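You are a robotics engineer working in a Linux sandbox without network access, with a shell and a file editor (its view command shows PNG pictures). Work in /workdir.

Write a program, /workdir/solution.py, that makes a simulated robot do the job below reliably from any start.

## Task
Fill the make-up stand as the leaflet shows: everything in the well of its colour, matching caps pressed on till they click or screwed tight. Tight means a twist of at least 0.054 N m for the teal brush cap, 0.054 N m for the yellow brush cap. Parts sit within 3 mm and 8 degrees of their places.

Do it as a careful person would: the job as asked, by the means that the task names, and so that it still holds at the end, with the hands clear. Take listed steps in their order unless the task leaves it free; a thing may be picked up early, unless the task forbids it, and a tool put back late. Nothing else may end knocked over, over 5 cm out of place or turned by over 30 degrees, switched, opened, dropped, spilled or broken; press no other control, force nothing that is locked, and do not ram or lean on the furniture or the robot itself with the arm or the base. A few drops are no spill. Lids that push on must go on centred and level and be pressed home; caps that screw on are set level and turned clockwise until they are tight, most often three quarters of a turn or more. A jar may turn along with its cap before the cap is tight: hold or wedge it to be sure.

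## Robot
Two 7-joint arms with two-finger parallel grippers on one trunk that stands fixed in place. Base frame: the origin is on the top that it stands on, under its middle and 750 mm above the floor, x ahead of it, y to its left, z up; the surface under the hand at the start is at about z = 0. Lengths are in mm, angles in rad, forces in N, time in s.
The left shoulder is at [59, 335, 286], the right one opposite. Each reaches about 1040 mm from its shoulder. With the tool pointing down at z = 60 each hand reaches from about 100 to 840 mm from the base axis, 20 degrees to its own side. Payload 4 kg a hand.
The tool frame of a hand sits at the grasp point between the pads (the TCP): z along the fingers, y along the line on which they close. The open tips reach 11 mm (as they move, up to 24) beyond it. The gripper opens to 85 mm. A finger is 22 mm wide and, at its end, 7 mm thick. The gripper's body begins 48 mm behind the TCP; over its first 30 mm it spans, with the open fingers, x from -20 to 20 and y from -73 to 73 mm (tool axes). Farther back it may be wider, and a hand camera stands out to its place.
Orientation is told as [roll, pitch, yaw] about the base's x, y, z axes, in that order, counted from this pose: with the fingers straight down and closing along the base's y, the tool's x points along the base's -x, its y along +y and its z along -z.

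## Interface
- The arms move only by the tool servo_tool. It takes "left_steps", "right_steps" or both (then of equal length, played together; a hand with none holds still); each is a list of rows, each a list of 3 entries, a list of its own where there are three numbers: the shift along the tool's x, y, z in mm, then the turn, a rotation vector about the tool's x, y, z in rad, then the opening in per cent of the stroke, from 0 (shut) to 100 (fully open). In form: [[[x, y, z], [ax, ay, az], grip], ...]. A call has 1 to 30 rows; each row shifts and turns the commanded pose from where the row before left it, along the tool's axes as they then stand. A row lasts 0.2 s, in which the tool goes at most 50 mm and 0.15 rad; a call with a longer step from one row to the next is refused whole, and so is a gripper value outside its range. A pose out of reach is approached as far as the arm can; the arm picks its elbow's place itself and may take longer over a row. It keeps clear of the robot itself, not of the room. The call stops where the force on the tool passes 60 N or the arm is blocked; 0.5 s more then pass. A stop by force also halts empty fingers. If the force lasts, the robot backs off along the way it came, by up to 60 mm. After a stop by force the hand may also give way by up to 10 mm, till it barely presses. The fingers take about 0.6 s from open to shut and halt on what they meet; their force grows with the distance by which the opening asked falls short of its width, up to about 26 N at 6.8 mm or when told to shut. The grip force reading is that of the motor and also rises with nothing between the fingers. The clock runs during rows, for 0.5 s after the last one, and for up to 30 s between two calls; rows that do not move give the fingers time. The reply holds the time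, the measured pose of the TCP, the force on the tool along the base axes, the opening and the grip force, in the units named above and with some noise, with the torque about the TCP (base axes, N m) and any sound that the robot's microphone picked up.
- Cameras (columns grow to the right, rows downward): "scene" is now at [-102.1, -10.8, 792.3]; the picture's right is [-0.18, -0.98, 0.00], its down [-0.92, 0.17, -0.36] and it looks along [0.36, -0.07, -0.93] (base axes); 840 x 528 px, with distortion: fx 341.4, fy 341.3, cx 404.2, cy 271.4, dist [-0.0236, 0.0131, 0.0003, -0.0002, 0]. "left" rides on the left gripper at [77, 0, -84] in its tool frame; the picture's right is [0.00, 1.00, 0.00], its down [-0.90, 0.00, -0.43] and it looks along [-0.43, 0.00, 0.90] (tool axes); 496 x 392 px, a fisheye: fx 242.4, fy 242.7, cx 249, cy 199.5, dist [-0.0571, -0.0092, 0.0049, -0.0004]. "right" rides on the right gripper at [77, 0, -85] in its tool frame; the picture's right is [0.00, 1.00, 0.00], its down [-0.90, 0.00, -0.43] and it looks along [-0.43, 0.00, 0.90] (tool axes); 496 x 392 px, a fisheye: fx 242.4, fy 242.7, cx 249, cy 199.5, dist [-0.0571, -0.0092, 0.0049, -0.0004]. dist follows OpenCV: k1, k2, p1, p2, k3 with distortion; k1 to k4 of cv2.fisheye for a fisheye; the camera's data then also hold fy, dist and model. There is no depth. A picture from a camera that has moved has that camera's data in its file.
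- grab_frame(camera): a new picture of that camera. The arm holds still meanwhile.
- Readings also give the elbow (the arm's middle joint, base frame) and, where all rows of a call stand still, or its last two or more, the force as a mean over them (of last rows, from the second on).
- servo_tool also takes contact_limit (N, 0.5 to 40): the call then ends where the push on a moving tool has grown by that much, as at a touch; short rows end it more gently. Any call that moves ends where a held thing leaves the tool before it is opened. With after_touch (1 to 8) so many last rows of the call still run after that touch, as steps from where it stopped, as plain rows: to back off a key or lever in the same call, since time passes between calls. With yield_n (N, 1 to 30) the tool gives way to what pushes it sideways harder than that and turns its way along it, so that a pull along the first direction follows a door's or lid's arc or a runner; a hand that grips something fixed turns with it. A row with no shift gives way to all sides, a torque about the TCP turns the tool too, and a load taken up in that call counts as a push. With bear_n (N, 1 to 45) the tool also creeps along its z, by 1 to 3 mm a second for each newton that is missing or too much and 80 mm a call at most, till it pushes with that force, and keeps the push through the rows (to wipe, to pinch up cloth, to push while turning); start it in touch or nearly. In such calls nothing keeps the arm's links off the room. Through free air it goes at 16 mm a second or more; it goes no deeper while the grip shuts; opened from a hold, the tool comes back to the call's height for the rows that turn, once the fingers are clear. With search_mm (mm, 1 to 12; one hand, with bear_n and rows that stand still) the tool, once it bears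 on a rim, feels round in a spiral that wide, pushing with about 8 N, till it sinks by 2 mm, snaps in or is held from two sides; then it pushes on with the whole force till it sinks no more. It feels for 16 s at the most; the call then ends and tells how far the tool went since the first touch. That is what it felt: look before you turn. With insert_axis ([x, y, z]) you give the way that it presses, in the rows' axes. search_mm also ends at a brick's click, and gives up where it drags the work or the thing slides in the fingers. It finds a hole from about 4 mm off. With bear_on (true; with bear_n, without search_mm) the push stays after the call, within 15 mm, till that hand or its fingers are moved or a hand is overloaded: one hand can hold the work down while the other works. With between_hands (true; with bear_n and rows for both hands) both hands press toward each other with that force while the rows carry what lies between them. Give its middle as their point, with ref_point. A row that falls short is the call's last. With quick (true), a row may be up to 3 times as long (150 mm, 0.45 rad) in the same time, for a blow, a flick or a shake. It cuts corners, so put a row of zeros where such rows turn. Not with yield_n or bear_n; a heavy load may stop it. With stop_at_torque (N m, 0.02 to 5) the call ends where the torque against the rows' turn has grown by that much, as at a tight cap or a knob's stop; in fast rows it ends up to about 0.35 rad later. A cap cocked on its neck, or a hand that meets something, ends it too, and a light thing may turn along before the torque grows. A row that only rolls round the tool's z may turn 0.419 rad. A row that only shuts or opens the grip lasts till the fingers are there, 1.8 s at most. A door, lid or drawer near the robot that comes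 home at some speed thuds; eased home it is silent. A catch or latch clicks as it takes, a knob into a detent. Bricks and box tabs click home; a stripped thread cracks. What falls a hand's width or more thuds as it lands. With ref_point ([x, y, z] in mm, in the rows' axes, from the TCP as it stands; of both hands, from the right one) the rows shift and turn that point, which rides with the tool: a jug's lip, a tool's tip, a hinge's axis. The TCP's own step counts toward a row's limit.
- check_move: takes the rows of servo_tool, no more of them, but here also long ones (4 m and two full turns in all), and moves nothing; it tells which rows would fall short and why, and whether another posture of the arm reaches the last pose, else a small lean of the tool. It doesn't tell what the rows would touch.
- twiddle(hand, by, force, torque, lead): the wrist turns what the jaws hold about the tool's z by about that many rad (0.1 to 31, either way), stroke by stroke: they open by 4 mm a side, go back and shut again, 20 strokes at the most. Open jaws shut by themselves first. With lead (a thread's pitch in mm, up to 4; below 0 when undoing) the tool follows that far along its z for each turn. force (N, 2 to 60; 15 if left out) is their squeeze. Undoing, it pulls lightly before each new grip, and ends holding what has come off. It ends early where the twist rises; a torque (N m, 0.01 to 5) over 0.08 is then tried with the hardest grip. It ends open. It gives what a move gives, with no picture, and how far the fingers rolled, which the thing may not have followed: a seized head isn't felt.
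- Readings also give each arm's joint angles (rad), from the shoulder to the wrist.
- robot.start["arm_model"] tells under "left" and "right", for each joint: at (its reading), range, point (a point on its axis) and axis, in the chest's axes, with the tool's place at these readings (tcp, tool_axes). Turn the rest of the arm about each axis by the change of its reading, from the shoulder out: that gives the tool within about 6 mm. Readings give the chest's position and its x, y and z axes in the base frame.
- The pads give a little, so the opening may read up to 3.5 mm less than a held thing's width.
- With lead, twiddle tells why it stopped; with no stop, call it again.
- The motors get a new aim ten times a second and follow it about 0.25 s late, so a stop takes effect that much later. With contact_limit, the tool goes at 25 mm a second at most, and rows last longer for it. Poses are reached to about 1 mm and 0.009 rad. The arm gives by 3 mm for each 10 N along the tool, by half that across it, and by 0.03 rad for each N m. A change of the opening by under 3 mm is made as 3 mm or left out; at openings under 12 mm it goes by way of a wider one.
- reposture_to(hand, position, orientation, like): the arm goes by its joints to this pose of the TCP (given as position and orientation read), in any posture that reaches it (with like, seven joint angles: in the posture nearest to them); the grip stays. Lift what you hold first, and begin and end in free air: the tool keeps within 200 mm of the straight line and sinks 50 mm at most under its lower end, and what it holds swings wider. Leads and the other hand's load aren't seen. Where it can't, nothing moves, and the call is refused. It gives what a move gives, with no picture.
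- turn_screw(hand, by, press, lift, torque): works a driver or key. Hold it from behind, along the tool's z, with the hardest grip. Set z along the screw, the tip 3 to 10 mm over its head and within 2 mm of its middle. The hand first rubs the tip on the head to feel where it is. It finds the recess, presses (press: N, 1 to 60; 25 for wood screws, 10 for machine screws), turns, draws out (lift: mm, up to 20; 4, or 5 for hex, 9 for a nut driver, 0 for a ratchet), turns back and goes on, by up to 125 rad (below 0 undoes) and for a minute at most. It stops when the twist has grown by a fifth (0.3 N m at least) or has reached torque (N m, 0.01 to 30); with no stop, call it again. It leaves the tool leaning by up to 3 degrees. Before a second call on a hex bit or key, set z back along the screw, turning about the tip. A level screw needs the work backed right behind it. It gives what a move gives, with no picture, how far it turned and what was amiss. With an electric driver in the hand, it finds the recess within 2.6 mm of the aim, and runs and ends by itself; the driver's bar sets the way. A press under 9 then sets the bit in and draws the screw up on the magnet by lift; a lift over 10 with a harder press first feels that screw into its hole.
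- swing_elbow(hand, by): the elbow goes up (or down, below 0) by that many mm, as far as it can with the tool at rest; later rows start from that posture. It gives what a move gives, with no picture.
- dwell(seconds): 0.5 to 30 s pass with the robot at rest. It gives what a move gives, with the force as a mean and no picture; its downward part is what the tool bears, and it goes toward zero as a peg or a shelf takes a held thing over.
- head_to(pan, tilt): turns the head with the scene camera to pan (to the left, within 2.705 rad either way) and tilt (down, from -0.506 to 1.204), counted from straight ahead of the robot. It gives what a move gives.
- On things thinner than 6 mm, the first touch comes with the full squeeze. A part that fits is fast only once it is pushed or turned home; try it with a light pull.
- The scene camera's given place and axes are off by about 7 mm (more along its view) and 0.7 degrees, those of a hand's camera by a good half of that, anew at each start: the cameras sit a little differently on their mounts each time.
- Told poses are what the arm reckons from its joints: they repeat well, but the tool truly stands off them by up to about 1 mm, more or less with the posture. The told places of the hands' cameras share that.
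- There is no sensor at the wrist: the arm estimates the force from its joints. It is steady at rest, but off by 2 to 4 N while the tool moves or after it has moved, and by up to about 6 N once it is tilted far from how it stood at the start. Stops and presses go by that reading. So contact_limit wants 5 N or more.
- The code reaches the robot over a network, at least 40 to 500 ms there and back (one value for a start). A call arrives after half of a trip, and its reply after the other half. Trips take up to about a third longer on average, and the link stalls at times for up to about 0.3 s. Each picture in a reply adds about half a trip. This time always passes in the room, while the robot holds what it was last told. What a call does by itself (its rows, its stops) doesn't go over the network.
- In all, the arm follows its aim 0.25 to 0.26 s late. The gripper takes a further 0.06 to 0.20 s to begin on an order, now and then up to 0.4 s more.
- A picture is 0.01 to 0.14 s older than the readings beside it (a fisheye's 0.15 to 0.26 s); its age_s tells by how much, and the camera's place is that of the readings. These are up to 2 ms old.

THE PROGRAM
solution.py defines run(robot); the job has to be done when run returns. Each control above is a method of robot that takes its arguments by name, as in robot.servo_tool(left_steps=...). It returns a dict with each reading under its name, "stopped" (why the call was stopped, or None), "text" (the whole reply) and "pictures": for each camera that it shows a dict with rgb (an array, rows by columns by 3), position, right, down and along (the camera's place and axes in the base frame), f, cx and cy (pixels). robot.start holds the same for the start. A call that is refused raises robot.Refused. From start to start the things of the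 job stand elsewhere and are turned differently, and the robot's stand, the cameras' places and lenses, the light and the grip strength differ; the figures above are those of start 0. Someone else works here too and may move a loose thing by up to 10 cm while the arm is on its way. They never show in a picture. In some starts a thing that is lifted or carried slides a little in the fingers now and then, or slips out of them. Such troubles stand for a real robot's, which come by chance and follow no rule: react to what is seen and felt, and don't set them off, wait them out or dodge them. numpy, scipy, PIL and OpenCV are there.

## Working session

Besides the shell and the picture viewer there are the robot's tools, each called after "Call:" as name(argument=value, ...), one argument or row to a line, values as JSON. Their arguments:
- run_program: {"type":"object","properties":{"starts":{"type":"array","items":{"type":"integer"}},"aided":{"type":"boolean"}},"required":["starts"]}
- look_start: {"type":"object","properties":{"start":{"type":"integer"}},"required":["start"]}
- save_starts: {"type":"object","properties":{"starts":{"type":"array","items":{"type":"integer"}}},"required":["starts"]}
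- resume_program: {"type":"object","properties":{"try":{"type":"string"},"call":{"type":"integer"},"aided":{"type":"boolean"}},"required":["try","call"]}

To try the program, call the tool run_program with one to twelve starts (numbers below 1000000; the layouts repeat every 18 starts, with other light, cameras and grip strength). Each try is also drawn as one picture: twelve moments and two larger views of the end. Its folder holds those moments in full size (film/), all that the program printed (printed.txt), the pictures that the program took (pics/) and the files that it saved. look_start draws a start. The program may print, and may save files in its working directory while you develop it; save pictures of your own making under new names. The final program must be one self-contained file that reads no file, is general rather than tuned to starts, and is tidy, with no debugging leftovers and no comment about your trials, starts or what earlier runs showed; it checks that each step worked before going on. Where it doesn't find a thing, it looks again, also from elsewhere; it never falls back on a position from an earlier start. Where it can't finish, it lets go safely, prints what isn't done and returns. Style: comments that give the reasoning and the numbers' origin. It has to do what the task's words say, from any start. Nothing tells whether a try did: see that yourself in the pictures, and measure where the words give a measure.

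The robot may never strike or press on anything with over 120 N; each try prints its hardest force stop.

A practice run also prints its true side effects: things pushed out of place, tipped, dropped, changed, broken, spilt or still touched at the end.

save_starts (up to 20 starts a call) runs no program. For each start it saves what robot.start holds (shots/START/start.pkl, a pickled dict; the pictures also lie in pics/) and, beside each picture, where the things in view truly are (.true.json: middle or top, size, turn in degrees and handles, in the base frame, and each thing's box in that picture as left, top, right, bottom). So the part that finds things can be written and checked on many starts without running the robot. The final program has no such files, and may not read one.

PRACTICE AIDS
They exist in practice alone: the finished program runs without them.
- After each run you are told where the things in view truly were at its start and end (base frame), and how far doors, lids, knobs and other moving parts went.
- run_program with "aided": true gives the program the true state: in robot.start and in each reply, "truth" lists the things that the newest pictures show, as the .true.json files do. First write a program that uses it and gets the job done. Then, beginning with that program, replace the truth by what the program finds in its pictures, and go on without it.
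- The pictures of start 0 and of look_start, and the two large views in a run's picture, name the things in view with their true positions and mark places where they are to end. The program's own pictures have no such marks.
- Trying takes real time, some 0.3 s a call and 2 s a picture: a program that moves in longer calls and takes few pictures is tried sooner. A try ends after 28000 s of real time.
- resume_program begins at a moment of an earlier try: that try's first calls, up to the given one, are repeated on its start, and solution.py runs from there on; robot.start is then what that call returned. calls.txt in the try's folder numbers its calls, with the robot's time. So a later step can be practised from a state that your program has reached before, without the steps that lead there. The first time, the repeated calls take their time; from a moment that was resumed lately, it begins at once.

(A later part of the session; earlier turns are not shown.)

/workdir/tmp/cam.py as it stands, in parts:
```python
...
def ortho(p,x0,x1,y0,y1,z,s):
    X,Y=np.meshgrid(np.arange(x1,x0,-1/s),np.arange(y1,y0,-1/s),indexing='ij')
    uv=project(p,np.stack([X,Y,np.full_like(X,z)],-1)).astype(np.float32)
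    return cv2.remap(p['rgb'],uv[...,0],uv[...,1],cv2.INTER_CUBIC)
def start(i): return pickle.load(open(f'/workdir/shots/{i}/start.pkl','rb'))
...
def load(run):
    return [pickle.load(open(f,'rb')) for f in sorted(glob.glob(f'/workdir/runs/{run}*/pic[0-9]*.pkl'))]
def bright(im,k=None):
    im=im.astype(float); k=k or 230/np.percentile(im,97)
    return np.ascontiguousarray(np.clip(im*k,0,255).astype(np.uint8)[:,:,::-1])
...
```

```bash
cd /workdir; cat src/b_things.py src/c_view.py
```

```text
from a_kin import *
# ---------------------------------------------------------------------------------------------
# The things. Their sizes are measured in calibrated close-ups. A part's frame has its origin in
# the middle of its foot (of a cap: of its mouth) and z toward the end that is up in the stand.
# ---------------------------------------------------------------------------------------------

def round_piece(paint, *rings, at=(0, 0)):
    """A convex piece through rings of (height, radius), as (paint, corner points)."""
    angles = np.arange(24) * np.pi / 12
    return paint, np.array([(at[0] + r * np.cos(a), at[1] + r * np.sin(a), z)
                            for z, r in rings for a in angles])


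def box_piece(paint, half, low, high, at=(0, 0)):
    return paint, np.array([(at[0] + i * half[0], at[1] + j * half[1], z)
                            for i in (-1, 1) for j in (-1, 1) for z in (low, high)], float)


# "own" stands for the part's colour.
SHAPES = {
    "nail polish": [box_piece("own", (14, 14), 0, 38), round_piece("white", (38, 6), (50, 6)),
                    round_piece("hole", (50.01, 4))],
    "brush cap": [round_piece("own", (0, 10), (36, 9)), round_piece("hole", (-0.01, 6.5)),
                  round_piece("white", (-13, 1.5), (-0.02, 1.5)),
                  round_piece("own", (-22, 1), (-17, 2), (-13, 1.7))],
    "lipstick": [round_piece("black", (0, 8), (2, 9), (22, 9)), round_piece("own", (22, 9.5), (36, 9.5)),
                 round_piece("gold", (36, 7.5), (54, 7.5)),
                 round_piece("own", (54, 6), (63, 6), (69, 4.5), (72, 2))],
    "lipstick cap": [round_piece("own", (0, 10), (44, 10)), round_piece("hole", (-0.01, 8))],
    "blusher brush": [round_piece("own", (0, 7), (64, 7)), round_piece("gold", (64, 7), (80, 7)),
                      round_piece("hair", (80, 7), (100, 12), (108, 10), (114, 3))],
}
LYING_SLOPE = {"brush cap": 0.03, "blusher brush": -0.05}        # rad by which a lying part's top end dips
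STAND_TOP, STAND_HALF = 30.0, (105, 60)
# For each colour: what goes into its well, the well's middle and the middle of the dot beside it.
WELLS = {
    "teal": ("nail polish", (-56, 34), (-85, 34)),
    "yellow": ("nail polish", (56, 34), (85, 34)),
    "pink": ("lipstick", (-75, -22.4), (-75, -45.25)),
    "red": ("lipstick", (-25, -22.4), (-25, -45.25)),
    "purple": ("lipstick", (25, -22.4), (25, -45.25)),
    "orange": ("lipstick", (75, -22.4), (75, -45.25)),
    "blue": ("blusher brush", (0, 41.2), (0, 21)),
}
DOT_RADIUS = 8.25
BOARD_TOP, BOARD_HALF = 8.0, (110, 100)
# The sockets and pegs on each hand's board: x, y, radius, top.
FITTINGS = {
    "left": [(0, 62, 15, 18), (0, 0, 15, 18), (-75, 62, 15, 18), (-75, -62, 15, 18), (75, -30, 14, 32)],
    "right": [(34.5, 62, 13, 34), (-55.5, 0, 13, 34), (34.5, 0, 6.5, 16), (34.5, -62, 6.5, 16),
              (-55.5, 62, 6.5, 16), (-55.5, -62, 6.5, 16)],
}
LEAFLET_HALF, LEAFLET_HEIGHT, LEAFLET_SLOPE = 210, 302, np.radians(62)      # an A3 card that leans back


class Thing:
    """Something made of convex pieces, with a pose. The lowest `sunk` mm of it are out of sight."""

    def __init__(self, name, pieces, frame=None):
        self.name, self.pieces, self.frame, self.sunk = name, pieces, frame, None
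        corners = np.vstack([points for _, points in pieces])
        self.low, self.high = corners.min(0), corners.max(0)

    def middle(self, frame=None):
        return apply(self.frame if frame is None else frame, (self.low + self.high) / 2)


class Part(Thing):
    def __init__(self, colour, kind):
        super().__init__(f"{colour} {kind}",
                         [(colour if paint == "own" else paint, points) for paint, points in SHAPES[kind]])
        self.colour, self.kind = colour, kind
        self.square = kind == "nail polish"
        body = next(points for paint, points in self.pieces if paint == colour)
        self.core, self.radius = body.mean(0), body[:, 0].max()     # of its thick, coloured piece

    def standing(self, x, y, floor, yaw=0.0):
        return flat_pose(x, y, floor, yaw)

    def lying(self, x, y, floor, yaw):
        """Its pose on its side, with the core over (x, y) and the top toward yaw."""
        axes = turn(yaw * EZ) @ turn((np.pi / 2 + LYING_SLOPE.get(self.kind, 0)) * EY)
        return pose(axes, (x, y, floor + self.radius) - axes @ self.core)


def make_stand():
    pieces = [box_piece("plain", STAND_HALF, 0, STAND_TOP)]
    for colour, (_, _, dot) in WELLS.items():
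        pieces.append(round_piece(colour, (STAND_TOP + 0.2, DOT_RADIUS), at=dot))
    return Thing("stand", pieces)


def finger_tip(width):
    """How far the tips reach beyond the TCP: the fingers swing on links of 57.5 mm."""
    return np.sqrt(57.5 ** 2 - (width / 2 - 5.7) ** 2) - 33


def hand_blocks(width):
    """The gripper as tapered blocks in the tool frame: (spacing of test points, 2 x 2 x 2 corners)."""
    def block(spacing, *ends):      # an end is (half width in x, y from, y to, z)
        return spacing, np.array([[[(x, y, z) for x in (-half, half)] for y in (a, b)] for half, a, b, z in ends])

    pad, tip = width / 2, finger_tip(width)
    finger = [block(4, (11, pad, pad + 7.5, tip), (11, pad, pad + 7.5, tip - 37.5)),
              block(8, (7, pad + 7, pad + 13, tip - 6), (13.5, pad + 2, pad + 31, tip - 50)),
              block(12, (19.5, pad + 2, pad + 13, tip - 40), (19.5, 7, 21, -77)),
              block(12, (11, pad + 19, pad + 31, tip - 48), (11, 52, 66, -62 - 0.3 * width))]
    palm = block(12, (16, -22, 22, -48), (20, -50, 50, -95))
    return finger + [(spacing, corners * (1, -1, 1)) for spacing, corners in finger] + [palm]


def make_hand(frame, width):
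    return Thing("hand", [("plain", corners.reshape(8, 3)) for _, corners in hand_blocks(width)], frame)
from b_things import *
# ---------------------------------------------------------------------------------------------
# Pictures
# ---------------------------------------------------------------------------------------------

# Hue (degrees) and saturation, each with its spread, as measured in white-balanced pictures.
PAINTS = {
    "teal": (182, 9, 0.70, 0.15), "blue": (222, 6, 0.75, 0.13), "purple": (278, 11, 0.62, 0.14),
    "pink": (339, 7, 0.44, 0.09), "red": (2, 5, 0.84, 0.13), "orange": (23, 3.5, 0.89, 0.11),
    "yellow": (47, 3.5, 0.84, 0.14), "wood": (34, 4, 0.50, 0.13), "grey": (0, 1e4, 0.0, 0.11),
}


def ramp(value, low, high):
    return np.clip((value - low) / (high - low), 0, 1)


def sample(image, pixels, outside=0.0):
    """Bilinear look-up at pixels of any shape."""
    flat = np.asarray(pixels, np.float32).reshape(-1, 2)
    rows = np.resize(flat, (len(flat) // 1024 + 1, 1024, 2))
    found = cv2.remap(image, rows, None, cv2.INTER_LINEAR, borderValue=outside)
    return found.reshape((-1,) + image.shape[2:])[:len(flat)].reshape(np.shape(pixels)[:-1] + image.shape[2:])


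class View:
    """A picture with its camera. `doubt` is how far (mm) things may be from where it shows them."""

    def __init__(self, picture, mount, doubt):
        self.lens, self.doubt = picture, doubt
        self.told = pose(axes_from(picture["along"], picture["down"]), picture["position"])
        self.frame = self.told @ mount
        rgb = picture["rgb"].astype(np.float32)
        smooth = cv2.GaussianBlur(rgb, (0, 0), 0.8)
        # The table, the stand and the wall are grey or white and fill most of any picture.
        bright = smooth.max(2)
        white = np.median(smooth[(smooth.min(2) >= 0.7 * bright) & (bright >= np.median(bright))], 0)
        self.rgb = rgb / white
        self.hsv = cv2.cvtColor(smooth / white, cv2.COLOR_RGB2HSV)
        self.usable = np.ones(bright.shape, np.uint8)
        if picture["model"] == "fisheye":       # black outside a circle as wide as the picture
            rows, columns = np.indices(bright.shape)
            self.usable[np.hypot(columns - picture["cx"], rows - picture["cy"]) > 0.485 * bright.shape[1]] = 0
        self.paints = self.classify()

    def classify(self):
        """For each paint, how likely each pixel shows it. Dark pixels tell little, being noisy."""
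        hue, saturation, value = cv2.split(self.hsv)
        chroma, noise = value * saturation, 0.02
        logs = []
        for mean_hue, hue_spread, mean_saturation, saturation_spread in PAINTS.values():
            off = np.radians((hue - mean_hue + 180) % 360 - 180)
            logs.append(-0.5 * ((chroma * off) ** 2 / (noise ** 2 + (chroma * (hue_spread / 57.3)) ** 2)
                                + (chroma - value * mean_saturation) ** 2
                                / (noise ** 2 + (value * saturation_spread) ** 2)))
        odds = np.exp(logs - np.max(logs, 0))
        odds[-2:] *= 2                          # most of a picture is board or table
        odds[:-2] *= ramp(chroma, 0.05, 0.12)
        paints = dict(zip(PAINTS, odds / (odds.sum(0) + 1e-3)))
        paints["gold"] = ramp(14 - abs(hue - 46), 0, 6) * ramp(saturation, 0.5, 0.7) * ramp(value, 0.15, 0.25)
        paints["black"] = ramp(-value, -0.42, -0.25) * ramp(-chroma, -0.16, -0.08)
        paints["white"] = paints["grey"] * ramp(value, 0.3, 0.5)
        closed = cv2.morphologyEx(value, cv2.MORPH_CLOSE, np.ones((21, 21), np.uint8))
        paints["hole"] = ramp(1 - value / (closed + 0.02), 0.2, 0.5)
        darkest = value * (1 - saturation)
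        paints["ink"] = ramp(1 - darkest / (cv2.dilate(darkest, np.ones((15, 15), np.uint8)) + 0.05), 0.1, 0.6)
        paints["dark"] = ramp(-value, -0.6, -0.4) * ramp(-chroma, -0.16, -0.1)
        return paints

    def project(self, points):
        x, y, z = np.moveaxis((np.asarray(points, float) - self.frame[:3, 3]) @ self.frame[:3, :3], -1, 0)
        k = self.lens["dist"]
        if self.lens["model"] == "fisheye":
            radius = np.hypot(x, y) + 1e-9
            angle = np.minimum(np.arctan2(radius, z), 1.6)
            square = angle ** 2
            scale = angle * (1 + square * (k[0] + square * (k[1] + square * (k[2] + square * k[3])))) / radius
            x, y = x * scale, y * scale
        else:
            x, y = x / np.maximum(z, 1), y / np.maximum(z, 1)
            square = x * x + y * y
            scale = 1 + square * (k[0] + square * (k[1] + square * k[4])) + 2 * (k[2] * y + k[3] * x)
            x, y = x * scale + k[3] * square, y * scale + k[2] * square
        return np.stack([self.lens["f"] * x + self.lens["cx"], self.lens["fy"] * y + self.lens["cy"]], -1)

    def scale(self, point):
        """Pixels to the mm at this point."""
        return self.lens["f"] / norm(point - self.frame[:3, 3])

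    def shows(self, points):
        return sample(self.usable, self.project(points)) > 0

    def rim(self, points):
        """Points about 2 px apart round the outline of a convex piece, and its direction there."""
        rays = points - self.frame[:3, 3]
        local = rays @ axes_from(unit(rays).mean(0), self.frame[:3, 1])
        plane = self.lens["f"] * local[:, :2] / np.maximum(local[:, 2:], 1)
        hull = cv2.convexHull(plane.astype(np.float32), returnPoints=False)[:, 0]
        hull = np.append(hull, hull[0])
        way = np.append(0, np.cumsum(norm(np.diff(plane[hull], axis=0)) + 1e-9))
        count = int(np.clip(way[-1] / 2, 12, 160))
        side, share = np.divmod(np.interp((np.arange(count) + 0.5) * way[-1] / count, way, np.arange(len(way))), 1)
        start, end = points[hull[side.astype(int)]], points[hull[side.astype(int) + 1]]
        return start + share[:, None] * (end - start), unit(end - start)

    def fill(self, image, rim, value):
        cv2.fillPoly(image, [np.rint(self.project(rim) * 16).astype(np.int32)], value, shift=4)

    def rims(self, thing, frame):
        """(paint, outline, direction) of a thing's pieces, the farthest first. They are stacked along z."""
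        eye = apply(inverse(frame), self.frame[:3, 3])[2]
        result = []
        for paint, points in sorted(thing.pieces, key=lambda piece: min(eye - piece[1][:, 2].min(),
                                                                        piece[1][:, 2].max() - eye)):
            if thing.sunk is not None:
                if points[:, 2].max() <= thing.sunk:
                    continue
                points = np.maximum(points, (-np.inf, -np.inf, thing.sunk))
            result.append((paint, *self.rim(apply(frame, points))))
        return result

    def open_to(self, point, others):
        """The usable pixels, less those of the others that are nearer than this point."""
        hidden = np.zeros_like(self.usable)
        for other in others:
            if point is None or self.scale(other.middle()) > self.scale(point):
                for _, rim, _ in self.rims(other, other.frame):
                    self.fill(hidden, rim, 1)
        return self.usable & (1 - cv2.dilate(hidden, np.ones((3, 3), np.uint8)))

    def match(self, thing, frame, mask):
        """Areas (mm2) of the thing at this pose: that with the right paint less the wrong, and all of it."""
        rims = self.rims(thing, frame)
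        labels = np.zeros_like(mask)
        for number, (_, rim, _) in enumerate(rims, 1):
            self.fill(labels, rim, number)
        x, y, w, h = cv2.boundingRect(labels)
        box = np.s_[y:y + h, x:x + w]
        labels = labels[box] * mask[box]
        gain = area = 0.0
        for number, (paint, _, _) in enumerate(rims, 1):
            if paint in self.paints:
                seen = self.paints[paint][box][labels == number]
                weight = 1.0 if paint in PAINTS else 0.5
                gain += weight * (2 * seen - (2 if paint == "white" else 1)).sum()  # the table is white too
                area += weight * seen.size
        return np.array([gain, area]) / self.scale(thing.middle(frame)) ** 2

    def edges(self, thing, frame, mask, reach):
        """Outline points (in the thing's frame), the edges found within `reach` px of them, and normals."""
        covered = 1 - mask
        steps = np.arange(-reach - 2, reach + 2.1, 0.5)
        found = [(np.zeros((0, 3)), np.zeros((0, 2)), np.zeros((0, 2)))]
        for paint, rim, direction in reversed(self.rims(thing, frame)):
            pixels = self.project(rim)
            along = unit(self.project(rim + 0.1 * direction) - pixels)
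            normal = along[:, ::-1] * (1, -1)
            free = sample(covered, pixels[:, None] + normal[:, None] * [[-2], [0], [1]], 1).max(1) == 0
            self.fill(covered, rim, 1)
            if paint not in self.paints or paint == "hole" or not free.any():
                continue
            rim, pixels, along, normal = rim[free], pixels[free], along[free], normal[free]
            lines = pixels[:, None] + normal[:, None] * steps[:, None]
            rgb = np.mean([sample(self.rgb, lines + s * along[:, None]) for s in (-1, 0, 1)], 0)
            if paint in PAINTS:                 # shadows change the brightness, so go by the colour
                rgb -= 0.75 * rgb.mean(2, keepdims=True)
            inside = sample(self.paints[paint], lines)
            change = norm(rgb[:, 2:] - rgb[:, :-2])
            worth = change[:, 3:-3] * np.maximum(inside[:, :-8] - inside[:, 8:], 0)
            best = np.argmax(worth * np.exp(-0.5 * (steps[4:-4] / reach) ** 2), 1)
            rows, near = np.arange(len(best))[:, None], best[:, None] + np.arange(7)
            weight = np.maximum(change[rows, near] - 0.5 * change[rows, near].max(1, keepdims=True), 1e-9)
            offset = (weight * steps[near + 1]).sum(1) / weight.sum(1)
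            good = worth[rows[:, 0], best] > 0.02
            found.append((apply(inverse(frame), rim[good]), (pixels + normal * offset[:, None])[good], normal[good]))
        return [np.vstack(column) for column in zip(*found)]


def nudged(frame, step, about):
    """The pose shifted by step[:3] and turned by step[3:] about a point."""
    spin = turn(step[3:6])
    return pose(spin @ frame[:3, :3], about + step[:3] + spin @ (frame[:3, 3] - about))


def fit(thing, frame, views, masks, prior, reaches=(6, 4, 2.5, 2)):
    """Move a thing until its outlines lie on the edges in the views.

    prior(frame) tells how far a pose is from what else is known, in standard deviations. Each view
    may be shifted by its doubt, and blur may swell its outlines by a fraction of a pixel.
    """
    probes = np.diag([0.01] * 3 + [1e-4] * 3)
    for reach in reaches:
        matches = [(view, *view.edges(thing, frame, mask, reach)) for view, mask in zip(views, masks)]
        matches = [m for m in matches if len(m[1]) >= 8]
        if not matches:
            break
        about = thing.middle(frame)

        def misfit(trial):
            return np.concatenate([((view.project(apply(trial, points)) - edge) * normal).sum(1)
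                                   for view, points, edge, normal in matches] + [prior(trial)])

        error = misfit(frame)
        slopes = np.zeros((len(error), 6 + 3 * len(matches)))
        for i, probe in enumerate(probes):
            slopes[:, i] = (misfit(nudged(frame, probe, about)) - error) / probe[i]
        count, leeway = 0, [10.0] * 3 + [0.3] * 3
        for i, (view, _, _, normal) in enumerate(matches):
            slopes[count:count + len(normal), 6 + 3 * i:9 + 3 * i] = np.column_stack([normal, np.ones(len(normal))])
            leeway += [view.doubt * view.scale(about)] * 2 + [0.15]
            count += len(normal)
        step, weight = np.zeros(len(leeway)), np.ones(len(error))
        for tolerance in (reach, reach / 2, reach / 4, reach / 4):      # stray edges lose their say
            weight[:count] = 2.0 / (1 + ((error + slopes @ step)[:count] / tolerance) ** 2)
            weighted = slopes.T * weight
            step = -np.linalg.solve(weighted @ slopes + np.diag(np.power(leeway, -2.0)), weighted @ error)
        frame = nudged(frame, step, about)
    return frame


def no_prior(_):
    return np.zeros(0)


def find_stand(view):
    """The stand's rough pose from its coloured dots, or None. Parts in it may hide some of them."""
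    cell = 2.0
    grid = np.stack(np.meshgrid(np.arange(-40, 640, cell), np.arange(-440, 440, cell), STAND_TOP, indexing="ij"), -1)
    pixels = view.project(grid[:, :, 0])
    spread = np.hypot(*np.mgrid[-7:8, -7:8]) * cell
    disc, ring = (k / k.sum() for k in (spread < DOT_RADIUS - 1, abs(spread - DOT_RADIUS - 4) < 1.5))
    around = cv2.filter2D(sample(view.paints["white"], pixels), -1, ring)
    dots = {colour: cv2.dilate(cv2.filter2D(sample(view.paints[colour], pixels), -1, disc) * around, np.ones((3, 3)))
            for colour in WELLS}
    edge = int(100 / cell)
    rows, columns = np.array(around.shape) - 2 * edge
    best, frame = 1.8, None                     # better than two whole dots could be by chance
    for yaw in np.radians(np.arange(0, 360, 2)):
        total = 0
        for colour, (_, _, dot) in WELLS.items():
            i, j = np.rint(turn(yaw * EZ)[:2, :2] @ dot / cell).astype(int) + edge
            total = total + dots[colour][i:i + rows, j:j + columns]
        _, score, _, (j, i) = cv2.minMaxLoc(cv2.blur(total, (3, 3)))
        if score > best:
            best, frame = score, flat_pose(*grid[i + edge, j + edge, 0, :2], 0, yaw)
    return frame


def solve_mount(views, stand):
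    """How a hand camera sits off its told place, from views of the stand; and the worst misfit (mm).

    Turning the hand moves the stand's seeming place round a circle as wide as the camera's error.
    The arm's own error, which differs a little from view to view, is solved along with it.
    """
    edges = []
    for view in views:
        view.frame = view.told
        frame = find_stand(view)
        if frame is None:
            return np.eye(4), np.inf
        frame = fit(stand, frame, [view], [view.usable], no_prior)
        edges.append(view.edges(stand, frame, view.usable, 2))

    def misfit(x):
        mount, place = pose(turn(x[3:6] / 1000), x[:3]), flat_pose(x[6], x[7], 0, x[8])
        errors = [x[:3] / 4, x[3:6] / 5]        # the mount is within some mm and mrad of the told one
        for view, (points, edge, normal), slip in zip(views, edges, x[9:].reshape(-1, 6)):
            view.frame = view.told @ mount @ pose(turn(slip[3:] * 0.001), slip[:3] * 0.25)
            error = ((view.project(apply(place, points)) - edge) * normal).sum(1)
            errors += [(error - error.mean()) / 0.4, slip]
        return np.concatenate(errors)

    start = np.zeros(9 + 6 * len(views))
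    start[6:9] = *frame[:2, 3], yaw_of(frame)
    x = least_squares(misfit, start).x
    mount = pose(turn(x[3:6] / 1000), x[:3])
    for view in views:
        view.frame = view.told @ mount
    return mount, 0.25 * abs(x[9:]).max()
```

```bash
cd /workdir; cat src/d_find.py tmp/dev.py tmp/data.py tmp/cam.py; tail -n 60 solution.py
```

```text
from c_view import *
# ---------------------------------------------------------------------------------------------
# Finding things
# ---------------------------------------------------------------------------------------------

CELL = 3.0
TABLE = np.stack(np.meshgrid(np.arange(0, 760, CELL), np.arange(-720, 800, CELL), 0.0, indexing="ij"), -1)[:, :, 0]


def likeness(views, masks, paint, points):
    """How much these points look like this paint, on average in the views that show them."""
    total = count = 0
    for view, mask in zip(views, masks):
        pixels = view.project(points)
        shown = sample(mask, pixels)
        total, count = total + shown * sample(view.paints[paint], pixels), count + shown
    return total / np.maximum(count, 1)


def on_map(image, points):
    """Look points up in a map of the table."""
    cells = (np.asarray(points)[..., :2] - TABLE[0, 0, :2]) / CELL
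    return sample(image, np.clip(cells, 0, np.array(image.shape) - 1)[..., ::-1])


def locate(views, marks, yaws, where=True):
    """The flat pose at which marks of (paint, point, weight) fit the views best, and how well (up to 1)."""
    maps = {}
    for paint, point, _ in marks:
        if (paint, point[2]) not in maps:
            seen = likeness(views, [view.usable for view in views], paint, TABLE + point[2] * EZ)
            maps[paint, point[2]] = cv2.blur(seen.astype(np.float32), (3, 3))
    best, frame = -np.inf, None
    for yaw in yaws:
        total = 0
        for paint, point, weight in marks:
            cells = np.rint(turn(yaw * EZ) @ point / CELL).astype(int)
            total = total + weight * np.roll(maps[paint, point[2]], -cells[:2], (0, 1))
        _, score, _, (j, i) = cv2.minMaxLoc(np.where(where, total, -99))
        if score > best:
            best, frame = score, flat_pose(*TABLE[i, j], yaw)
    return frame, best / sum(max(weight, 0) for _, _, weight in marks)


def find_board(views, hand):
    """The wooden board on this hand's side, or None."""
    edge = [(i * BOARD_HALF[0], j * BOARD_HALF[1]) for i in (-1, -0.5, 0, 0.5, 1) for j in (-1, -0.5, 0, 0.5, 1)
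            if max(abs(i), abs(j)) == 1]
    marks = [("wood", (x * size, y * size, BOARD_TOP), weight)
             for x, y in edge for size, weight in ((0.5, 0.5), (0.95, 1), (1.05, -1))]
    side = TABLE[..., 1] > 0 if hand == "left" else TABLE[..., 1] < 0
    frame, score = locate(views, marks, np.radians(np.arange(-30, 31, 3)), side)
    if score < 0.35:
        return None
    board = Thing(hand + " board", [box_piece("wood", BOARD_HALF, 0, BOARD_TOP)])
    board.frame = level(fit(board, frame, views, [view.usable for view in views], level_prior(0)))
    return board


def find_leaflet(views):
    """The pose of the middle of the leaflet's foot (x away from the robot), by its print; or None."""
    printed = [(193, 128), (92, 128), (-120, 134), (-180, 134), (179, 82), (163, 82), (148, 70), (132, 70),
               (42, 92), (42, 70), (-22, 82), (-39, 82), (-59, 92), (-57, 70), (-72, 70), (-20, 60), (-45, 50),
               (-80, 55), (-125, 82), (-151, 82), (-175, 82), (-118, 55), (-141, 55), (-162, 55), (-184, 55)]
    blank = [(u, 15) for u in (185, 90, -10, -60, -110, -150, -190)] + \
            [(u, 110) for u in (160, 120, 65, 10, -20, -85, -120, -150, -185)] + \
            [(u, 92) for u in (110, 80, 15, -92)] + [(-30, 128), (-70, 128), (-15, 35), (-95, 35)]
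    cos, sin = np.cos(LEAFLET_SLOPE), np.sin(LEAFLET_SLOPE)
    marks = [("ink", (up * cos, left, up * sin + 2), weight)
             for points, weight in ((printed, 1), (blank, -1)) for left, up in points]
    frame, score = locate(views, marks, np.radians(np.arange(-30, 31, 1.5)))
    return frame if score > 0.3 else None


def find_trolley(views, board):
    """The pose of the trolley's castor nearest to the robot's middle, or None. It stands beyond the left board."""
    marks = [("hole", (0, 0, 14), 1), ("black", (0, 0, 14), 1), ("black", (0, 186, 14), 1)]
    for angle in np.arange(6) * np.pi / 3:
        marks += [("black", (*8 * heading(angle)[:2], 14), 0.5), ("black", (*36 * heading(angle)[:2], 14), -1)]
    ahead, left, _ = np.moveaxis(TABLE - board.frame[:3, 3], -1, 0)
    frame, score = locate(views, marks, [0.0], (abs(ahead) < 150) & (left > 120) & (left < 330))
    return frame if score > 0.25 else None


def find_cloth(views):
    """A map of the distance (mm, below 0 inside) to large dark areas: heaped cloth, and where the table ends."""
    light = np.zeros(TABLE.shape[:2], bool)
    for view in views:
        pixels = view.project(TABLE + 10 * EZ)
        light |= (sample(view.usable, pixels) > 0) & (sample(view.paints["dark"], pixels) < 0.5)
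    dark = cv2.morphologyEx((~light).astype(np.uint8), cv2.MORPH_CLOSE, np.ones((3, 3), np.uint8))
    dark = cv2.morphologyEx(dark, cv2.MORPH_OPEN, cv2.getStructuringElement(cv2.MORPH_ELLIPSE, (15, 15)))
    dark = cv2.morphologyEx(dark, cv2.MORPH_CLOSE, np.ones((15, 15), np.uint8))
    return CELL * (cv2.distanceTransform(1 - dark, cv2.DIST_L2, 5) - cv2.distanceTransform(dark, cv2.DIST_L2, 5))


def level(frame):
    return flat_pose(*frame[:3, 3], yaw_of(frame))


def level_prior(floor):
    return lambda frame: np.array([(frame[2, 3] - floor) / 0.5, frame[0, 2] / 0.002, frame[1, 2] / 0.002])


def resting_prior(part, frame):
    """Holds a part at the height and slope that it has in this pose."""
    height = apply(frame, part.core)[2]

    def prior(trial):
        slope = (trial[2, :3] - frame[2, :3]) / 0.004
        return np.append(slope, (apply(trial, part.core)[2] - height) / 0.5)
    return prior


def match(part, frame, views, masks):
    """The area (mm2 a view) that speaks for this pose, and its share of the part's area."""
    gain, area = np.sum([view.match(part, frame, mask) for view, mask in zip(views, masks)], 0)
    return gain / len(views), gain / max(area, 150)


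def search_part(part, views, others, floor_at, where):
    """Poses of a part anywhere on the table as (gain, share, pose), the best first."""
    twins = [other for other in others if getattr(other, "colour", None) == part.colour]
    clear = [view.open_to(None, twins) for view in views]
    seeds = np.zeros(TABLE.shape[:2], np.uint8)
    for height in (part.radius + 4, part.core[2] + 8):
        seeds[where] |= likeness(views, clear, part.colour, TABLE[where] + height * EZ) > 0.45
    count, labels = cv2.connectedComponents(seeds)

    # Points just inside the part must show its paints from every side.
    probes = [(paint, points.mean(0) + 0.8 * (points[::1 if len(points) == 8 else 4] - points.mean(0)))
              for paint, points in part.pieces if paint in (part.colour, "gold", "black")]
    lying = [part.lying(0, 0, 0, yaw) for yaw in np.radians(np.arange(0, 360, 15))]
    standing = [part.standing(0, 0, 0, yaw) for yaw in np.radians(np.arange(0, 90 if part.square else 1, 15))]
    guesses = []
    for label in range(1, count):
        places = TABLE[labels == label]
        if len(places) < 8:
            continue
        places[:, 2] = floor_at(places)
        bases = lying + (standing if part.low[2] > -1 else [])
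        scores = np.array([np.mean(np.hstack([likeness(views, clear, paint, places[:, None] + apply(base, points))
                                              for paint, points in probes]), 1) for base in bases])
        best = scores.max(1)
        first = np.argmax(best[:24])
        for group in [(first + k + np.arange(-2, 3)) % 24 for k in (0, 6, 12, 18)] + [np.arange(24, len(bases))]:
            if len(group):
                k = group[np.argmax(best[group])]
                near_best = scores[k] > best[k] - 0.02
                guesses.append((best[k], shifted(bases[k], np.median(places[near_best], 0))))
    guesses.sort(key=lambda guess: -guess[0])

    found = []
    for score, frame in guesses[:8]:
        if score > max(0.3, guesses[0][0] - 0.35):
            masks = [mask & view.open_to(part.middle(frame), others) for view, mask in zip(views, clear)]
            found.append(settle_fit(part, frame, views, masks, floor_at))
    return sorted(found, key=lambda item: -item[0])


def settle_fit(part, frame, views, masks, floor_at):
    """Fit a part as resting flat; as leaning on something only where the views clearly say so."""
    free = fit(part, frame, views, masks, resting_prior(part, frame), (6, 4))
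    free = fit(part, free, views, masks, no_prior, (4, 3, 2))
    core = apply(free, part.core)
    if free[2, 2] > 0.7:
        floor = min((0.0, BOARD_TOP, floor_at(core)), key=lambda top: abs(free[2, 3] - top))
        flat = part.standing(*core[:2], floor, yaw_of(free))
    else:
        floor = min((0.0, BOARD_TOP, floor_at(core)), key=lambda top: abs(core[2] - part.radius - top))
        flat = part.lying(*core[:2], floor, np.arctan2(free[1, 2], free[0, 2]))
    flat = fit(part, flat, views, masks, resting_prior(part, flat), (3, 2))
    as_flat, as_free = match(part, flat, views, masks), match(part, free, views, masks)
    return (*as_free, free) if as_free[0] > 1.04 * as_flat[0] + 5 else (*as_flat, flat)
import pickle,time
np.set_printoptions(precision=3,suppress=True,linewidth=170)
def ori(r,p,y): return Rotation.from_euler('xyz',[r,p,y]).as_matrix()@TOOL_DOWN
class D:
    def __init__(s,robot):
        s.robot=robot; s.r=robot.start; s.n=0
        s.g={h:s.r[h+'_gripper_width']/0.85 if s.r[h+'_finger_force']<5 else 0 for h in HANDS}
        s.g={h:min(v,100) for h,v in s.g.items()}
        if 'arm_model' in s.r:
            s.ch={h:Chain(s.r['arm_model'][h],pose(np.array(s.r['chest axes']).T,s.r['chest position'])) for h in HANDS}
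        s.cmd={h:s.pose(h) for h in HANDS}
        s.T={t['name']:t for t in s.r.get('truth',[])}
    def pose(s,h): return pose(ori(*s.r[h+'_orientation']),s.r[h+'_position'])
    def q(s,h): return np.array(s.r[h+'_joint angles'])
    def rep(s,h,tag):
        P=s.pose(h);G=s.cmd[h];r=s.r
        extra=[l for l in r['text'].split('\n') if not l.startswith(('left_','right_','time','chest','head pan','left joints','right joints'))]
        print(r['time'],h,tag,P[:3,3],'err',(P[:3,3]-G[:3,3]).round(1),turn_of(P[:3,:3]@G[:3,:3].T),'F',r[h+'_wrist_force'],r[h+'_torque'],'w',r[h+'_gripper_width'],r[h+'_finger_force'],r['stopped'],extra)
    def go(s,h,G,g=None,step=40,still=0,**kw):
        if g is not None: s.g[h]=g
        A=s.cmd[h];d,a=apart(A,G);n=int(max(np.ceil(d/step),np.ceil(a/0.14),1));rows=[];P=A
        for i in range(n):
            Q=between(A,G,(i+1)/n);E=inverse(P)@Q;P=Q
            rows.append([E[:3,3].tolist(),turn_of(E[:3,:3]).tolist(),s.g[h]])
        rows+=[[[0,0,0],[0,0,0],s.g[h]]]*still
        s.r=s.robot.servo_tool(**{h+'_steps':rows},**kw); s.cmd[h]=G; s.rep(h,'go')
        if kw or s.r['stopped'] or apart(G,s.pose(h))[0]>3: s.cmd[h]=s.pose(h)
    def jump(s,h,G):
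        c=s.ch[h];Q=c.postures(G)
        if not len(Q): print('NO POSTURE',G[:3,3]);return False
        Q=c.follow(Q,G);q=s.q(h)
        el=c.forward(Q)[1][:,3]
        k=np.argmin(norm(Q-q)+5*np.maximum(0,.6-c.slack(Q))+(700-el[:,2])/60)
        try:
            s.r=s.robot.reposture_to(hand=h,position=G[:3,3].tolist(),orientation=Rotation.from_matrix(G[:3,:3]@TOOL_DOWN).as_euler('xyz').tolist(),like=Q[k].tolist())
        except s.robot.Refused as e: print('refused',e);return False
        s.cmd[h]=G;s.rep(h,'jump');print('    dq',Q[k]-q,'miss',s.q(h)-Q[k]);return True
    def pic(s,c,tag=''):
        r=s.robot.grab_frame(camera=c)
        s.T.update({t['name']:t for t in r.get('truth',[])})
        pickle.dump(dict(p=r['pictures'][c],cam=c,truth=r.get('truth'),tag=tag,r={k:v for k,v in s.r.items() if k!='pictures'},tool={h:s.pose(h) for h in HANDS}),open(f'pic{s.n:03d}.pkl','wb')); s.n+=1
        return r
    def tell(s,*names):
        for n in names:
            t=s.T[n];print('   TRUE',n,t['centre'],t['yaw'],t['tilt'],t['foot_top_z'])
def view(target,yaw,pitch,dist):
    R=ori(0,pitch,yaw); along=R@np.array([-.431,0,.902])
    return pose(R,np.array(target)-dist*along-R@np.array([77,0,-84]))
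import sys,time,os;sys.path.insert(0,'/workdir/src')
from c_view import *
import cam,pickle
np.set_printoptions(precision=2,suppress=True,linewidth=170)
RUNS={i:('005' if i in(3,5,14,15) else '006')+f'_start{i}/' for i in range(18) if i not in (9,10)}
def raw(i):
    import glob
    return [pickle.load(open(f,'rb')) for f in sorted(glob.glob(f'/workdir/runs/{RUNS[i]}pic[0-9]*.pkl'))]
def truth(D): return {t['name']:t for d in D for t in d['truth']}
def mounts(i): return pickle.load(open('/workdir/tmp/mounts.pkl','rb'))[i]
from d_find import *
def views(i,D=None):
    D=D or raw(i);M=mounts(i);V=[]
    for d in D:
        h=d['cam'];v=View(d['p'],M[h],.6);v.usable=v.open_to(None,[make_hand(d['tool'][h],d['r'][h+'_gripper_width'])]);v.tag=d['tag'];v.h=h;V.append(v)
    return V
def ori(r,p,y): return Rotation.from_euler('xyz',[r,p,y]).as_matrix()@TOOL_DOWN
def first(i):
    s=cam.start(i);V=[]
    H=[make_hand(pose(ori(*s[h+'_orientation']),s[h+'_position']),85) for h in HANDS]
    for c,p in s['pictures'].items():
        v=View(p,np.eye(4),6);v.usable=v.open_to(None,H);V.append(v)
    return V
import numpy as np,cv2,pickle,json
def project(p,P):
    P=np.asarray(P,float)
    R=np.array([p['right'],p['down'],p['along']],float)
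    q=(P-np.asarray(p['position']))@R.T
    d=p['dist']
    if p['model']=='fisheye':
        r=np.hypot(q[...,0],q[...,1]);th=np.arctan2(r,q[...,2])
        td=th*(1+d[0]*th**2+d[1]*th**4+d[2]*th**6+d[3]*th**8)
        s=td/np.maximum(r,1e-9);x=q[...,0]*s;y=q[...,1]*s
    else:
        a=q[...,0]/q[...,2];b=q[...,1]/q[...,2];r2=a*a+b*b
        k=1+d[0]*r2+d[1]*r2**2+d[4]*r2**3
        x=a*k+2*d[2]*a*b+d[3]*(r2+2*a*a);y=b*k+d[2]*(r2+2*b*b)+2*d[3]*a*b
    return np.stack([p['f']*x+p['cx'],p['fy']*y+p['cy']],-1)
def ortho(p,x0,x1,y0,y1,z,s):
    X,Y=np.meshgrid(np.arange(x1,x0,-1/s),np.arange(y1,y0,-1/s),indexing='ij')
    uv=project(p,np.stack([X,Y,np.full_like(X,z)],-1)).astype(np.float32)
    return cv2.remap(p['rgb'],uv[...,0],uv[...,1],cv2.INTER_CUBIC)
def start(i): return pickle.load(open(f'/workdir/shots/{i}/start.pkl','rb'))
import glob
def load(run):
    return [pickle.load(open(f,'rb')) for f in sorted(glob.glob(f'/workdir/runs/{run}*/pic[0-9]*.pkl'))]
def bright(im,k=None):
    im=im.astype(float); k=k or 230/np.percentile(im,97)
    return np.ascontiguousarray(np.clip(im*k,0,255).astype(np.uint8)[:,:,::-1])
def grid(ims,n):
    ims=list(ims)
    while len(ims)%n: ims.append(ims[0]*0)
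    return np.vstack([np.hstack(ims[i:i+n]) for i in range(0,len(ims),n)])
class D:
    def __init__(s,robot):
        s.robot=robot; s.r=robot.start; s.n=0
        s.g={h:s.r[h+'_gripper_width']/0.85 if s.r[h+'_finger_force']<5 else 0 for h in HANDS}
        s.g={h:min(v,100) for h,v in s.g.items()}
        if 'arm_model' in s.r:
            s.ch={h:Chain(s.r['arm_model'][h],pose(np.array(s.r['chest axes']).T,s.r['chest position'])) for h in HANDS}
        s.cmd={h:s.pose(h) for h in HANDS}
        s.T={t['name']:t for t in s.r.get('truth',[])}
    def pose(s,h): return pose(ori(*s.r[h+'_orientation']),s.r[h+'_position'])
    def q(s,h): return np.array(s.r[h+'_joint angles'])
    def rep(s,h,tag):
        P=s.pose(h);G=s.cmd[h];r=s.r
        extra=[l for l in r['text'].split('\n') if not l.startswith(('left_','right_','time','chest','head pan','left joints','right joints'))]
        print(r['time'],h,tag,P[:3,3],'err',(P[:3,3]-G[:3,3]).round(1),turn_of(P[:3,:3]@G[:3,:3].T),'F',r[h+'_wrist_force'],r[h+'_torque'],'w',r[h+'_gripper_width'],r[h+'_finger_force'],r['stopped'],extra)
    def go(s,h,G,g=None,step=40,still=0,**kw):
        if g is not None: s.g[h]=g
        A=s.cmd[h];d,a=apart(A,G);n=int(max(np.ceil(d/step),np.ceil(a/0.14),1));rows=[];P=A
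        for i in range(n):
            Q=between(A,G,(i+1)/n);E=inverse(P)@Q;P=Q
            rows.append([E[:3,3].tolist(),turn_of(E[:3,:3]).tolist(),s.g[h]])
        rows+=[[[0,0,0],[0,0,0],s.g[h]]]*still
        s.r=s.robot.servo_tool(**{h+'_steps':rows},**kw); s.cmd[h]=G; s.rep(h,'go')
        if kw or s.r['stopped'] or apart(G,s.pose(h))[0]>3: s.cmd[h]=s.pose(h)
    def jump(s,h,G):
        c=s.ch[h];Q=c.postures(G)
        if not len(Q): print('NO POSTURE',G[:3,3]);return False
        Q=c.follow(Q,G);q=s.q(h)
        el=c.forward(Q)[1][:,3]
        k=np.argmin(norm(Q-q)+5*np.maximum(0,.6-c.slack(Q))+(700-el[:,2])/60)
        try:
            s.r=s.robot.reposture_to(hand=h,position=G[:3,3].tolist(),orientation=Rotation.from_matrix(G[:3,:3]@TOOL_DOWN).as_euler('xyz').tolist(),like=Q[k].tolist())
        except s.robot.Refused as e: print('refused',e);return False
        s.cmd[h]=G;s.rep(h,'jump');print('    dq',Q[k]-q,'miss',s.q(h)-Q[k]);return True
    def pic(s,c,tag=''):
        r=s.robot.grab_frame(camera=c)
        s.T.update({t['name']:t for t in r.get('truth',[])})
        pickle.dump(dict(p=r['pictures'][c],cam=c,truth=r.get('truth'),tag=tag,r={k:v for k,v in s.r.items() if k!='pictures'},tool={h:s.pose(h) for h in HANDS}),open(f'pic{s.n:03d}.pkl','wb')); s.n+=1
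        return r
    def tell(s,*names):
        for n in names:
            t=s.T[n];print('   TRUE',n,t['centre'],t['yaw'],t['tilt'],t['foot_top_z'])
def view(target,yaw,pitch,dist):
    R=ori(0,pitch,yaw); along=R@np.array([-.431,0,.902])
    return pose(R,np.array(target)-dist*along-R@np.array([77,0,-84]))
def run(robot):
    d=D(robot); d.rep=lambda h,t: (d.r['stopped'] or apart(d.pose(h),d.cmd[h])[0]>3) and print(h,d.cmd[h][:3,3],d.r['stopped'],d.pose(h)[:3,3])
    c=np.array(d.T['make-up stand']['centre'])*(1,1,0)
    b=np.array(d.T['blue blusher brush']['centre'])*(1,1,0)+(-75,30,0)
    for h,B,s in (('left',b,1),('right',b-500*EY,-1)):
        for eye,pitch in [((120,-30*s,330),.6),((0,60*s,290),.45),((-110,-60*s,300),.3)]:
            R=ori(0,pitch,0)
            d.go(h,pose(R,B+eye-R@np.array([77,0,-84])));d.pic(h,'board')
        d.go(h,pose(ori(0,0,0),B+(20,0,300)))
    for h,B,s in (('right',b-500*EY,-1),('left',b,1)):
        d.go(h,pose(ori(0,0,0),c+150*EZ));d.pic(h,'stand')
        sg=-np.sign(d.q(h)[6])*d.ch[h].signs[6]
        for i in range(2):
            d.r=robot.servo_tool(**{h+'_steps':[[[0,0,0],[0,0,.41*sg],100]]*5+[[[0,0,0],[0,0,0],100]]});d.cmd[h]=d.cmd[h]@pose(turn(2.05*sg*EZ));d.rep(h,'');d.pic(h,'stand')
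        if h=='right': d.go(h,pose(d.cmd[h][:3,:3],B+(20,0,300)))
```

View /workdir/start0/pics/000_scene.png

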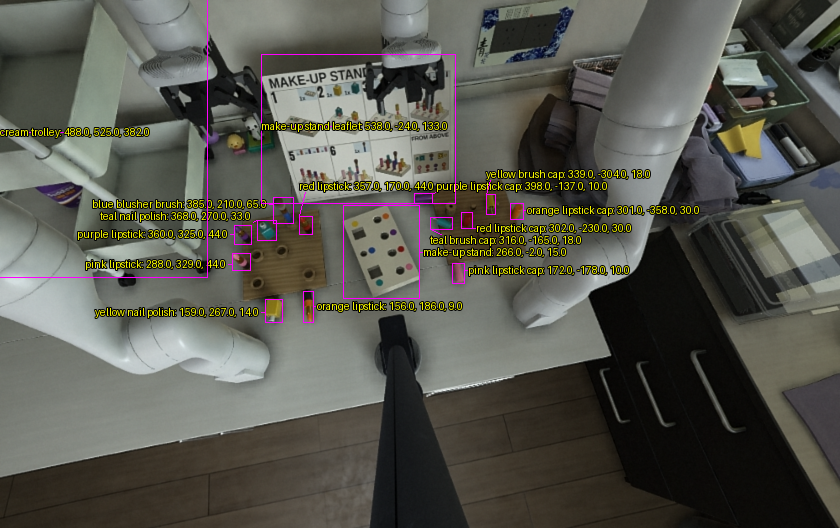

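```bash
cd /workdir; ls runs shots/9 shots/9/pics pics; python3 - <<'E'
import json,glob
for i in (8,9,10):
    T={}
    for f in glob.glob(f'shots/{i}/pics/*.true.json'):
        j=json.load(open(f))
        L=j if isinstance(j,list) else j.get('things',j)
        for t in L: T[t['name']]=t
    print(i)
    for n,t in T.items(): print('  ',n,t['centre'],t.get('size'),t.get('yaw'),t.get('tilt'),t.get('foot_top_z'))
E
```

```text
pics:

runs:
002_start2
003_start2
004_start9
005_start14
005_start15
005_start3
005_start5
006_start0
006_start1
006_start11
006_start12
006_start13
006_start16
006_start17
006_start2
006_start4
006_start6
006_start7
006_start8

shots/9:
pics
start.pkl

shots/9/pics:
000_left.json
000_left.png
000_left.true.json
000_right.json
000_right.png
000_right.true.json
000_scene.json
000_scene.png
000_scene.true.json
8
   make-up stand [281.0, 87.0, 15.0] [210.0, 120.0, 30.0] -179.0 0 [0.0, 30.0]
   pink lipstick [287.0, 217.0, 44.0] [19.0, 19.0, 72.0] 14.0 0 [8.0, 80.0]
   red lipstick [335.0, 255.0, 44.0] [19.0, 19.0, 72.0] 89.0 0 [8.0, 80.0]
   purple lipstick [280.0, 281.0, 44.0] [19.0, 19.0, 72.0] 63.0 0 [8.0, 80.0]
   orange lipstick [204.0, 217.0, 44.0] [19.0, 19.0, 72.0] -41.0 0 [8.0, 80.0]
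   teal nail polish [206.0, 336.0, 33.0] [28.0, 28.0, 50.0] -135.0 0 [8.0, 58.0]
   yellow nail polish [391.0, 321.0, 33.0] [28.0, 28.0, 50.0] 28.0 0 [8.0, 58.0]
   blue blusher brush [385.0, 260.0, 65.0] [25.0, 25.0, 114.0] 90.0 0 [8.0, 122.0]
   pink lipstick cap [293.0, -277.0, 30.0] [20.0, 20.0, 44.0] 135.0 0 [8.0, 52.0]
   red lipstick cap [395.0, -260.0, 30.0] [20.0, 20.0, 44.0] 76.0 0 [8.0, 52.0]
   purple lipstick cap [205.0, -291.0, 30.0] [20.0, 20.0, 44.0] -159.0 0 [8.0, 52.0]
   orange lipstick cap [219.0, -166.0, 30.0] [20.0, 20.0, 44.0] 53.0 0 [8.0, 52.0]
   teal brush cap [357.0, -114.0, 18.0] [20.0, 20.0, 58.0] 75.0 92 [7.0, 29.0]
   yellow brush cap [192.0, -217.0, 16.0] [20.0, 20.0, 58.0] -98.0 105 [-5.0, 37.0]
   cream trolley [488.0, 575.0, 382.0] [235.0, 376.0, 684.0] -90.0 0 [40.0, 724.0]
   make-up stand leaflet [547.0, 58.0, 133.0] [420.0, 193.0, 265.0] -95.0 0 [0.0, 265.0]
9
   make-up stand [267.0, 1.0, 15.0] [210.0, 120.0, 30.0] -74.0 0 [0.0, 30.0]
   pink lipstick [378.0, 162.0, 44.0] [19.0, 19.0, 72.0] 96.0 0 [8.0, 80.0]
   red lipstick [271.0, 198.0, 44.0] [19.0, 19.0, 72.0] -61.0 0 [8.0, 80.0]
   purple lipstick [386.0, 258.0, 44.0] [19.0, 19.0, 72.0] 104.0 0 [8.0, 80.0]
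   orange lipstick [315.0, 162.0, 44.0] [19.0, 19.0, 72.0] 134.0 0 [8.0, 80.0]
   teal nail polish [379.0, 315.0, 33.0] [28.0, 28.0, 50.0] 47.0 0 [8.0, 58.0]
   yellow nail polish [203.0, 238.0, 33.0] [28.0, 28.0, 50.0] 121.0 0 [8.0, 58.0]
   blue blusher brush [385.0, 210.0, 65.0] [25.0, 25.0, 114.0] 90.0 0 [8.0, 122.0]
   pink lipstick cap [343.0, -163.0, 30.0] [20.0, 20.0, 44.0] -155.0 0 [8.0, 52.0]
   red lipstick cap [303.0, -258.0, 30.0] [20.0, 20.0, 44.0] -42.0 0 [8.0, 52.0]
   purple lipstick cap [261.0, -346.0, 30.0] [20.0, 20.0, 44.0] -170.0 0 [8.0, 52.0]
   orange lipstick cap [172.0, -199.0, 10.0] [20.0, 20.0, 44.0] -87.0 90 [-3.0, 22.0]
   teal brush cap [172.0, -269.0, 10.0] [20.0, 20.0, 58.0] 179.0 92 [-5.0, 25.0]
   yellow brush cap [392.0, -243.0, 18.0] [20.0, 20.0, 58.0] -127.0 92 [7.0, 29.0]
   make-up stand leaflet [547.0, -64.0, 133.0] [420.0, 193.0, 265.0] -96.0 0 [0.0, 265.0]
   make-up stand parts board [310.0, 240.0, 16.0] [200.0, 220.0, 32.0] -90.0 0 [0.0, 32.0]
10
   make-up stand [260.0, -17.0, 15.0] [210.0, 120.0, 30.0] 98.0 0 [0.0, 30.0]
   pink lipstick [281.0, 163.0, 44.0] [19.0, 19.0, 72.0] 36.0 0 [8.0, 80.0]
   red lipstick [156.0, 243.0, 9.0] [19.0, 19.0, 72.0] -92.0 90 [-4.0, 23.0]
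   purple lipstick [322.0, 210.0, 44.0] [19.0, 19.0, 72.0] 33.0 0 [8.0, 80.0]
   orange lipstick [267.0, 223.0, 44.0] [19.0, 19.0, 72.0] 62.0 0 [8.0, 80.0]
   teal nail polish [357.0, 333.0, 33.0] [28.0, 28.0, 50.0] -55.0 0 [8.0, 58.0]
   yellow nail polish [380.0, 265.0, 33.0] [28.0, 28.0, 50.0] -6.0 0 [8.0, 58.0]
   blue blusher brush [385.0, 210.0, 65.0] [25.0, 25.0, 114.0] 90.0 0 [8.0, 122.0]
   pink lipstick cap [234.0, -266.0, 30.0] [20.0, 20.0, 44.0] -51.0 0 [8.0, 52.0]
   red lipstick cap [443.0, -306.0, 10.0] [20.0, 20.0, 44.0] -101.0 90 [-4.0, 24.0]
   purple lipstick cap [391.0, -322.0, 30.0] [20.0, 20.0, 44.0] 57.0 0 [8.0, 52.0]
   orange lipstick cap [293.0, -184.0, 30.0] [20.0, 20.0, 44.0] -135.0 0 [8.0, 52.0]
   teal brush cap [312.0, -248.0, 18.0] [20.0, 20.0, 58.0] -136.0 92 [7.0, 29.0]
   yellow brush cap [223.0, -195.0, 18.0] [20.0, 20.0, 58.0] -36.0 92 [7.0, 29.0]
   make-up stand leaflet [557.0, 13.0, 133.0] [420.0, 193.0, 265.0] -90.0 0 [0.0, 265.0]
   make-up stand parts board [310.0, 240.0, 16.0] [200.0, 220.0, 32.0] -90.0 0 [0.0, 32.0]
```

```bash
cd /workdir/tmp; python3 - <<'E'
import cam,cv2,numpy as np
s=cam.start(9)
ims=[cam.bright(cam.ortho(s['pictures'][c],100,480,-420,380,18,1.5)) for c in ('scene',)]
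cv2.imwrite('o.png',np.vstack(ims))
E
```

```text
(no output)
```

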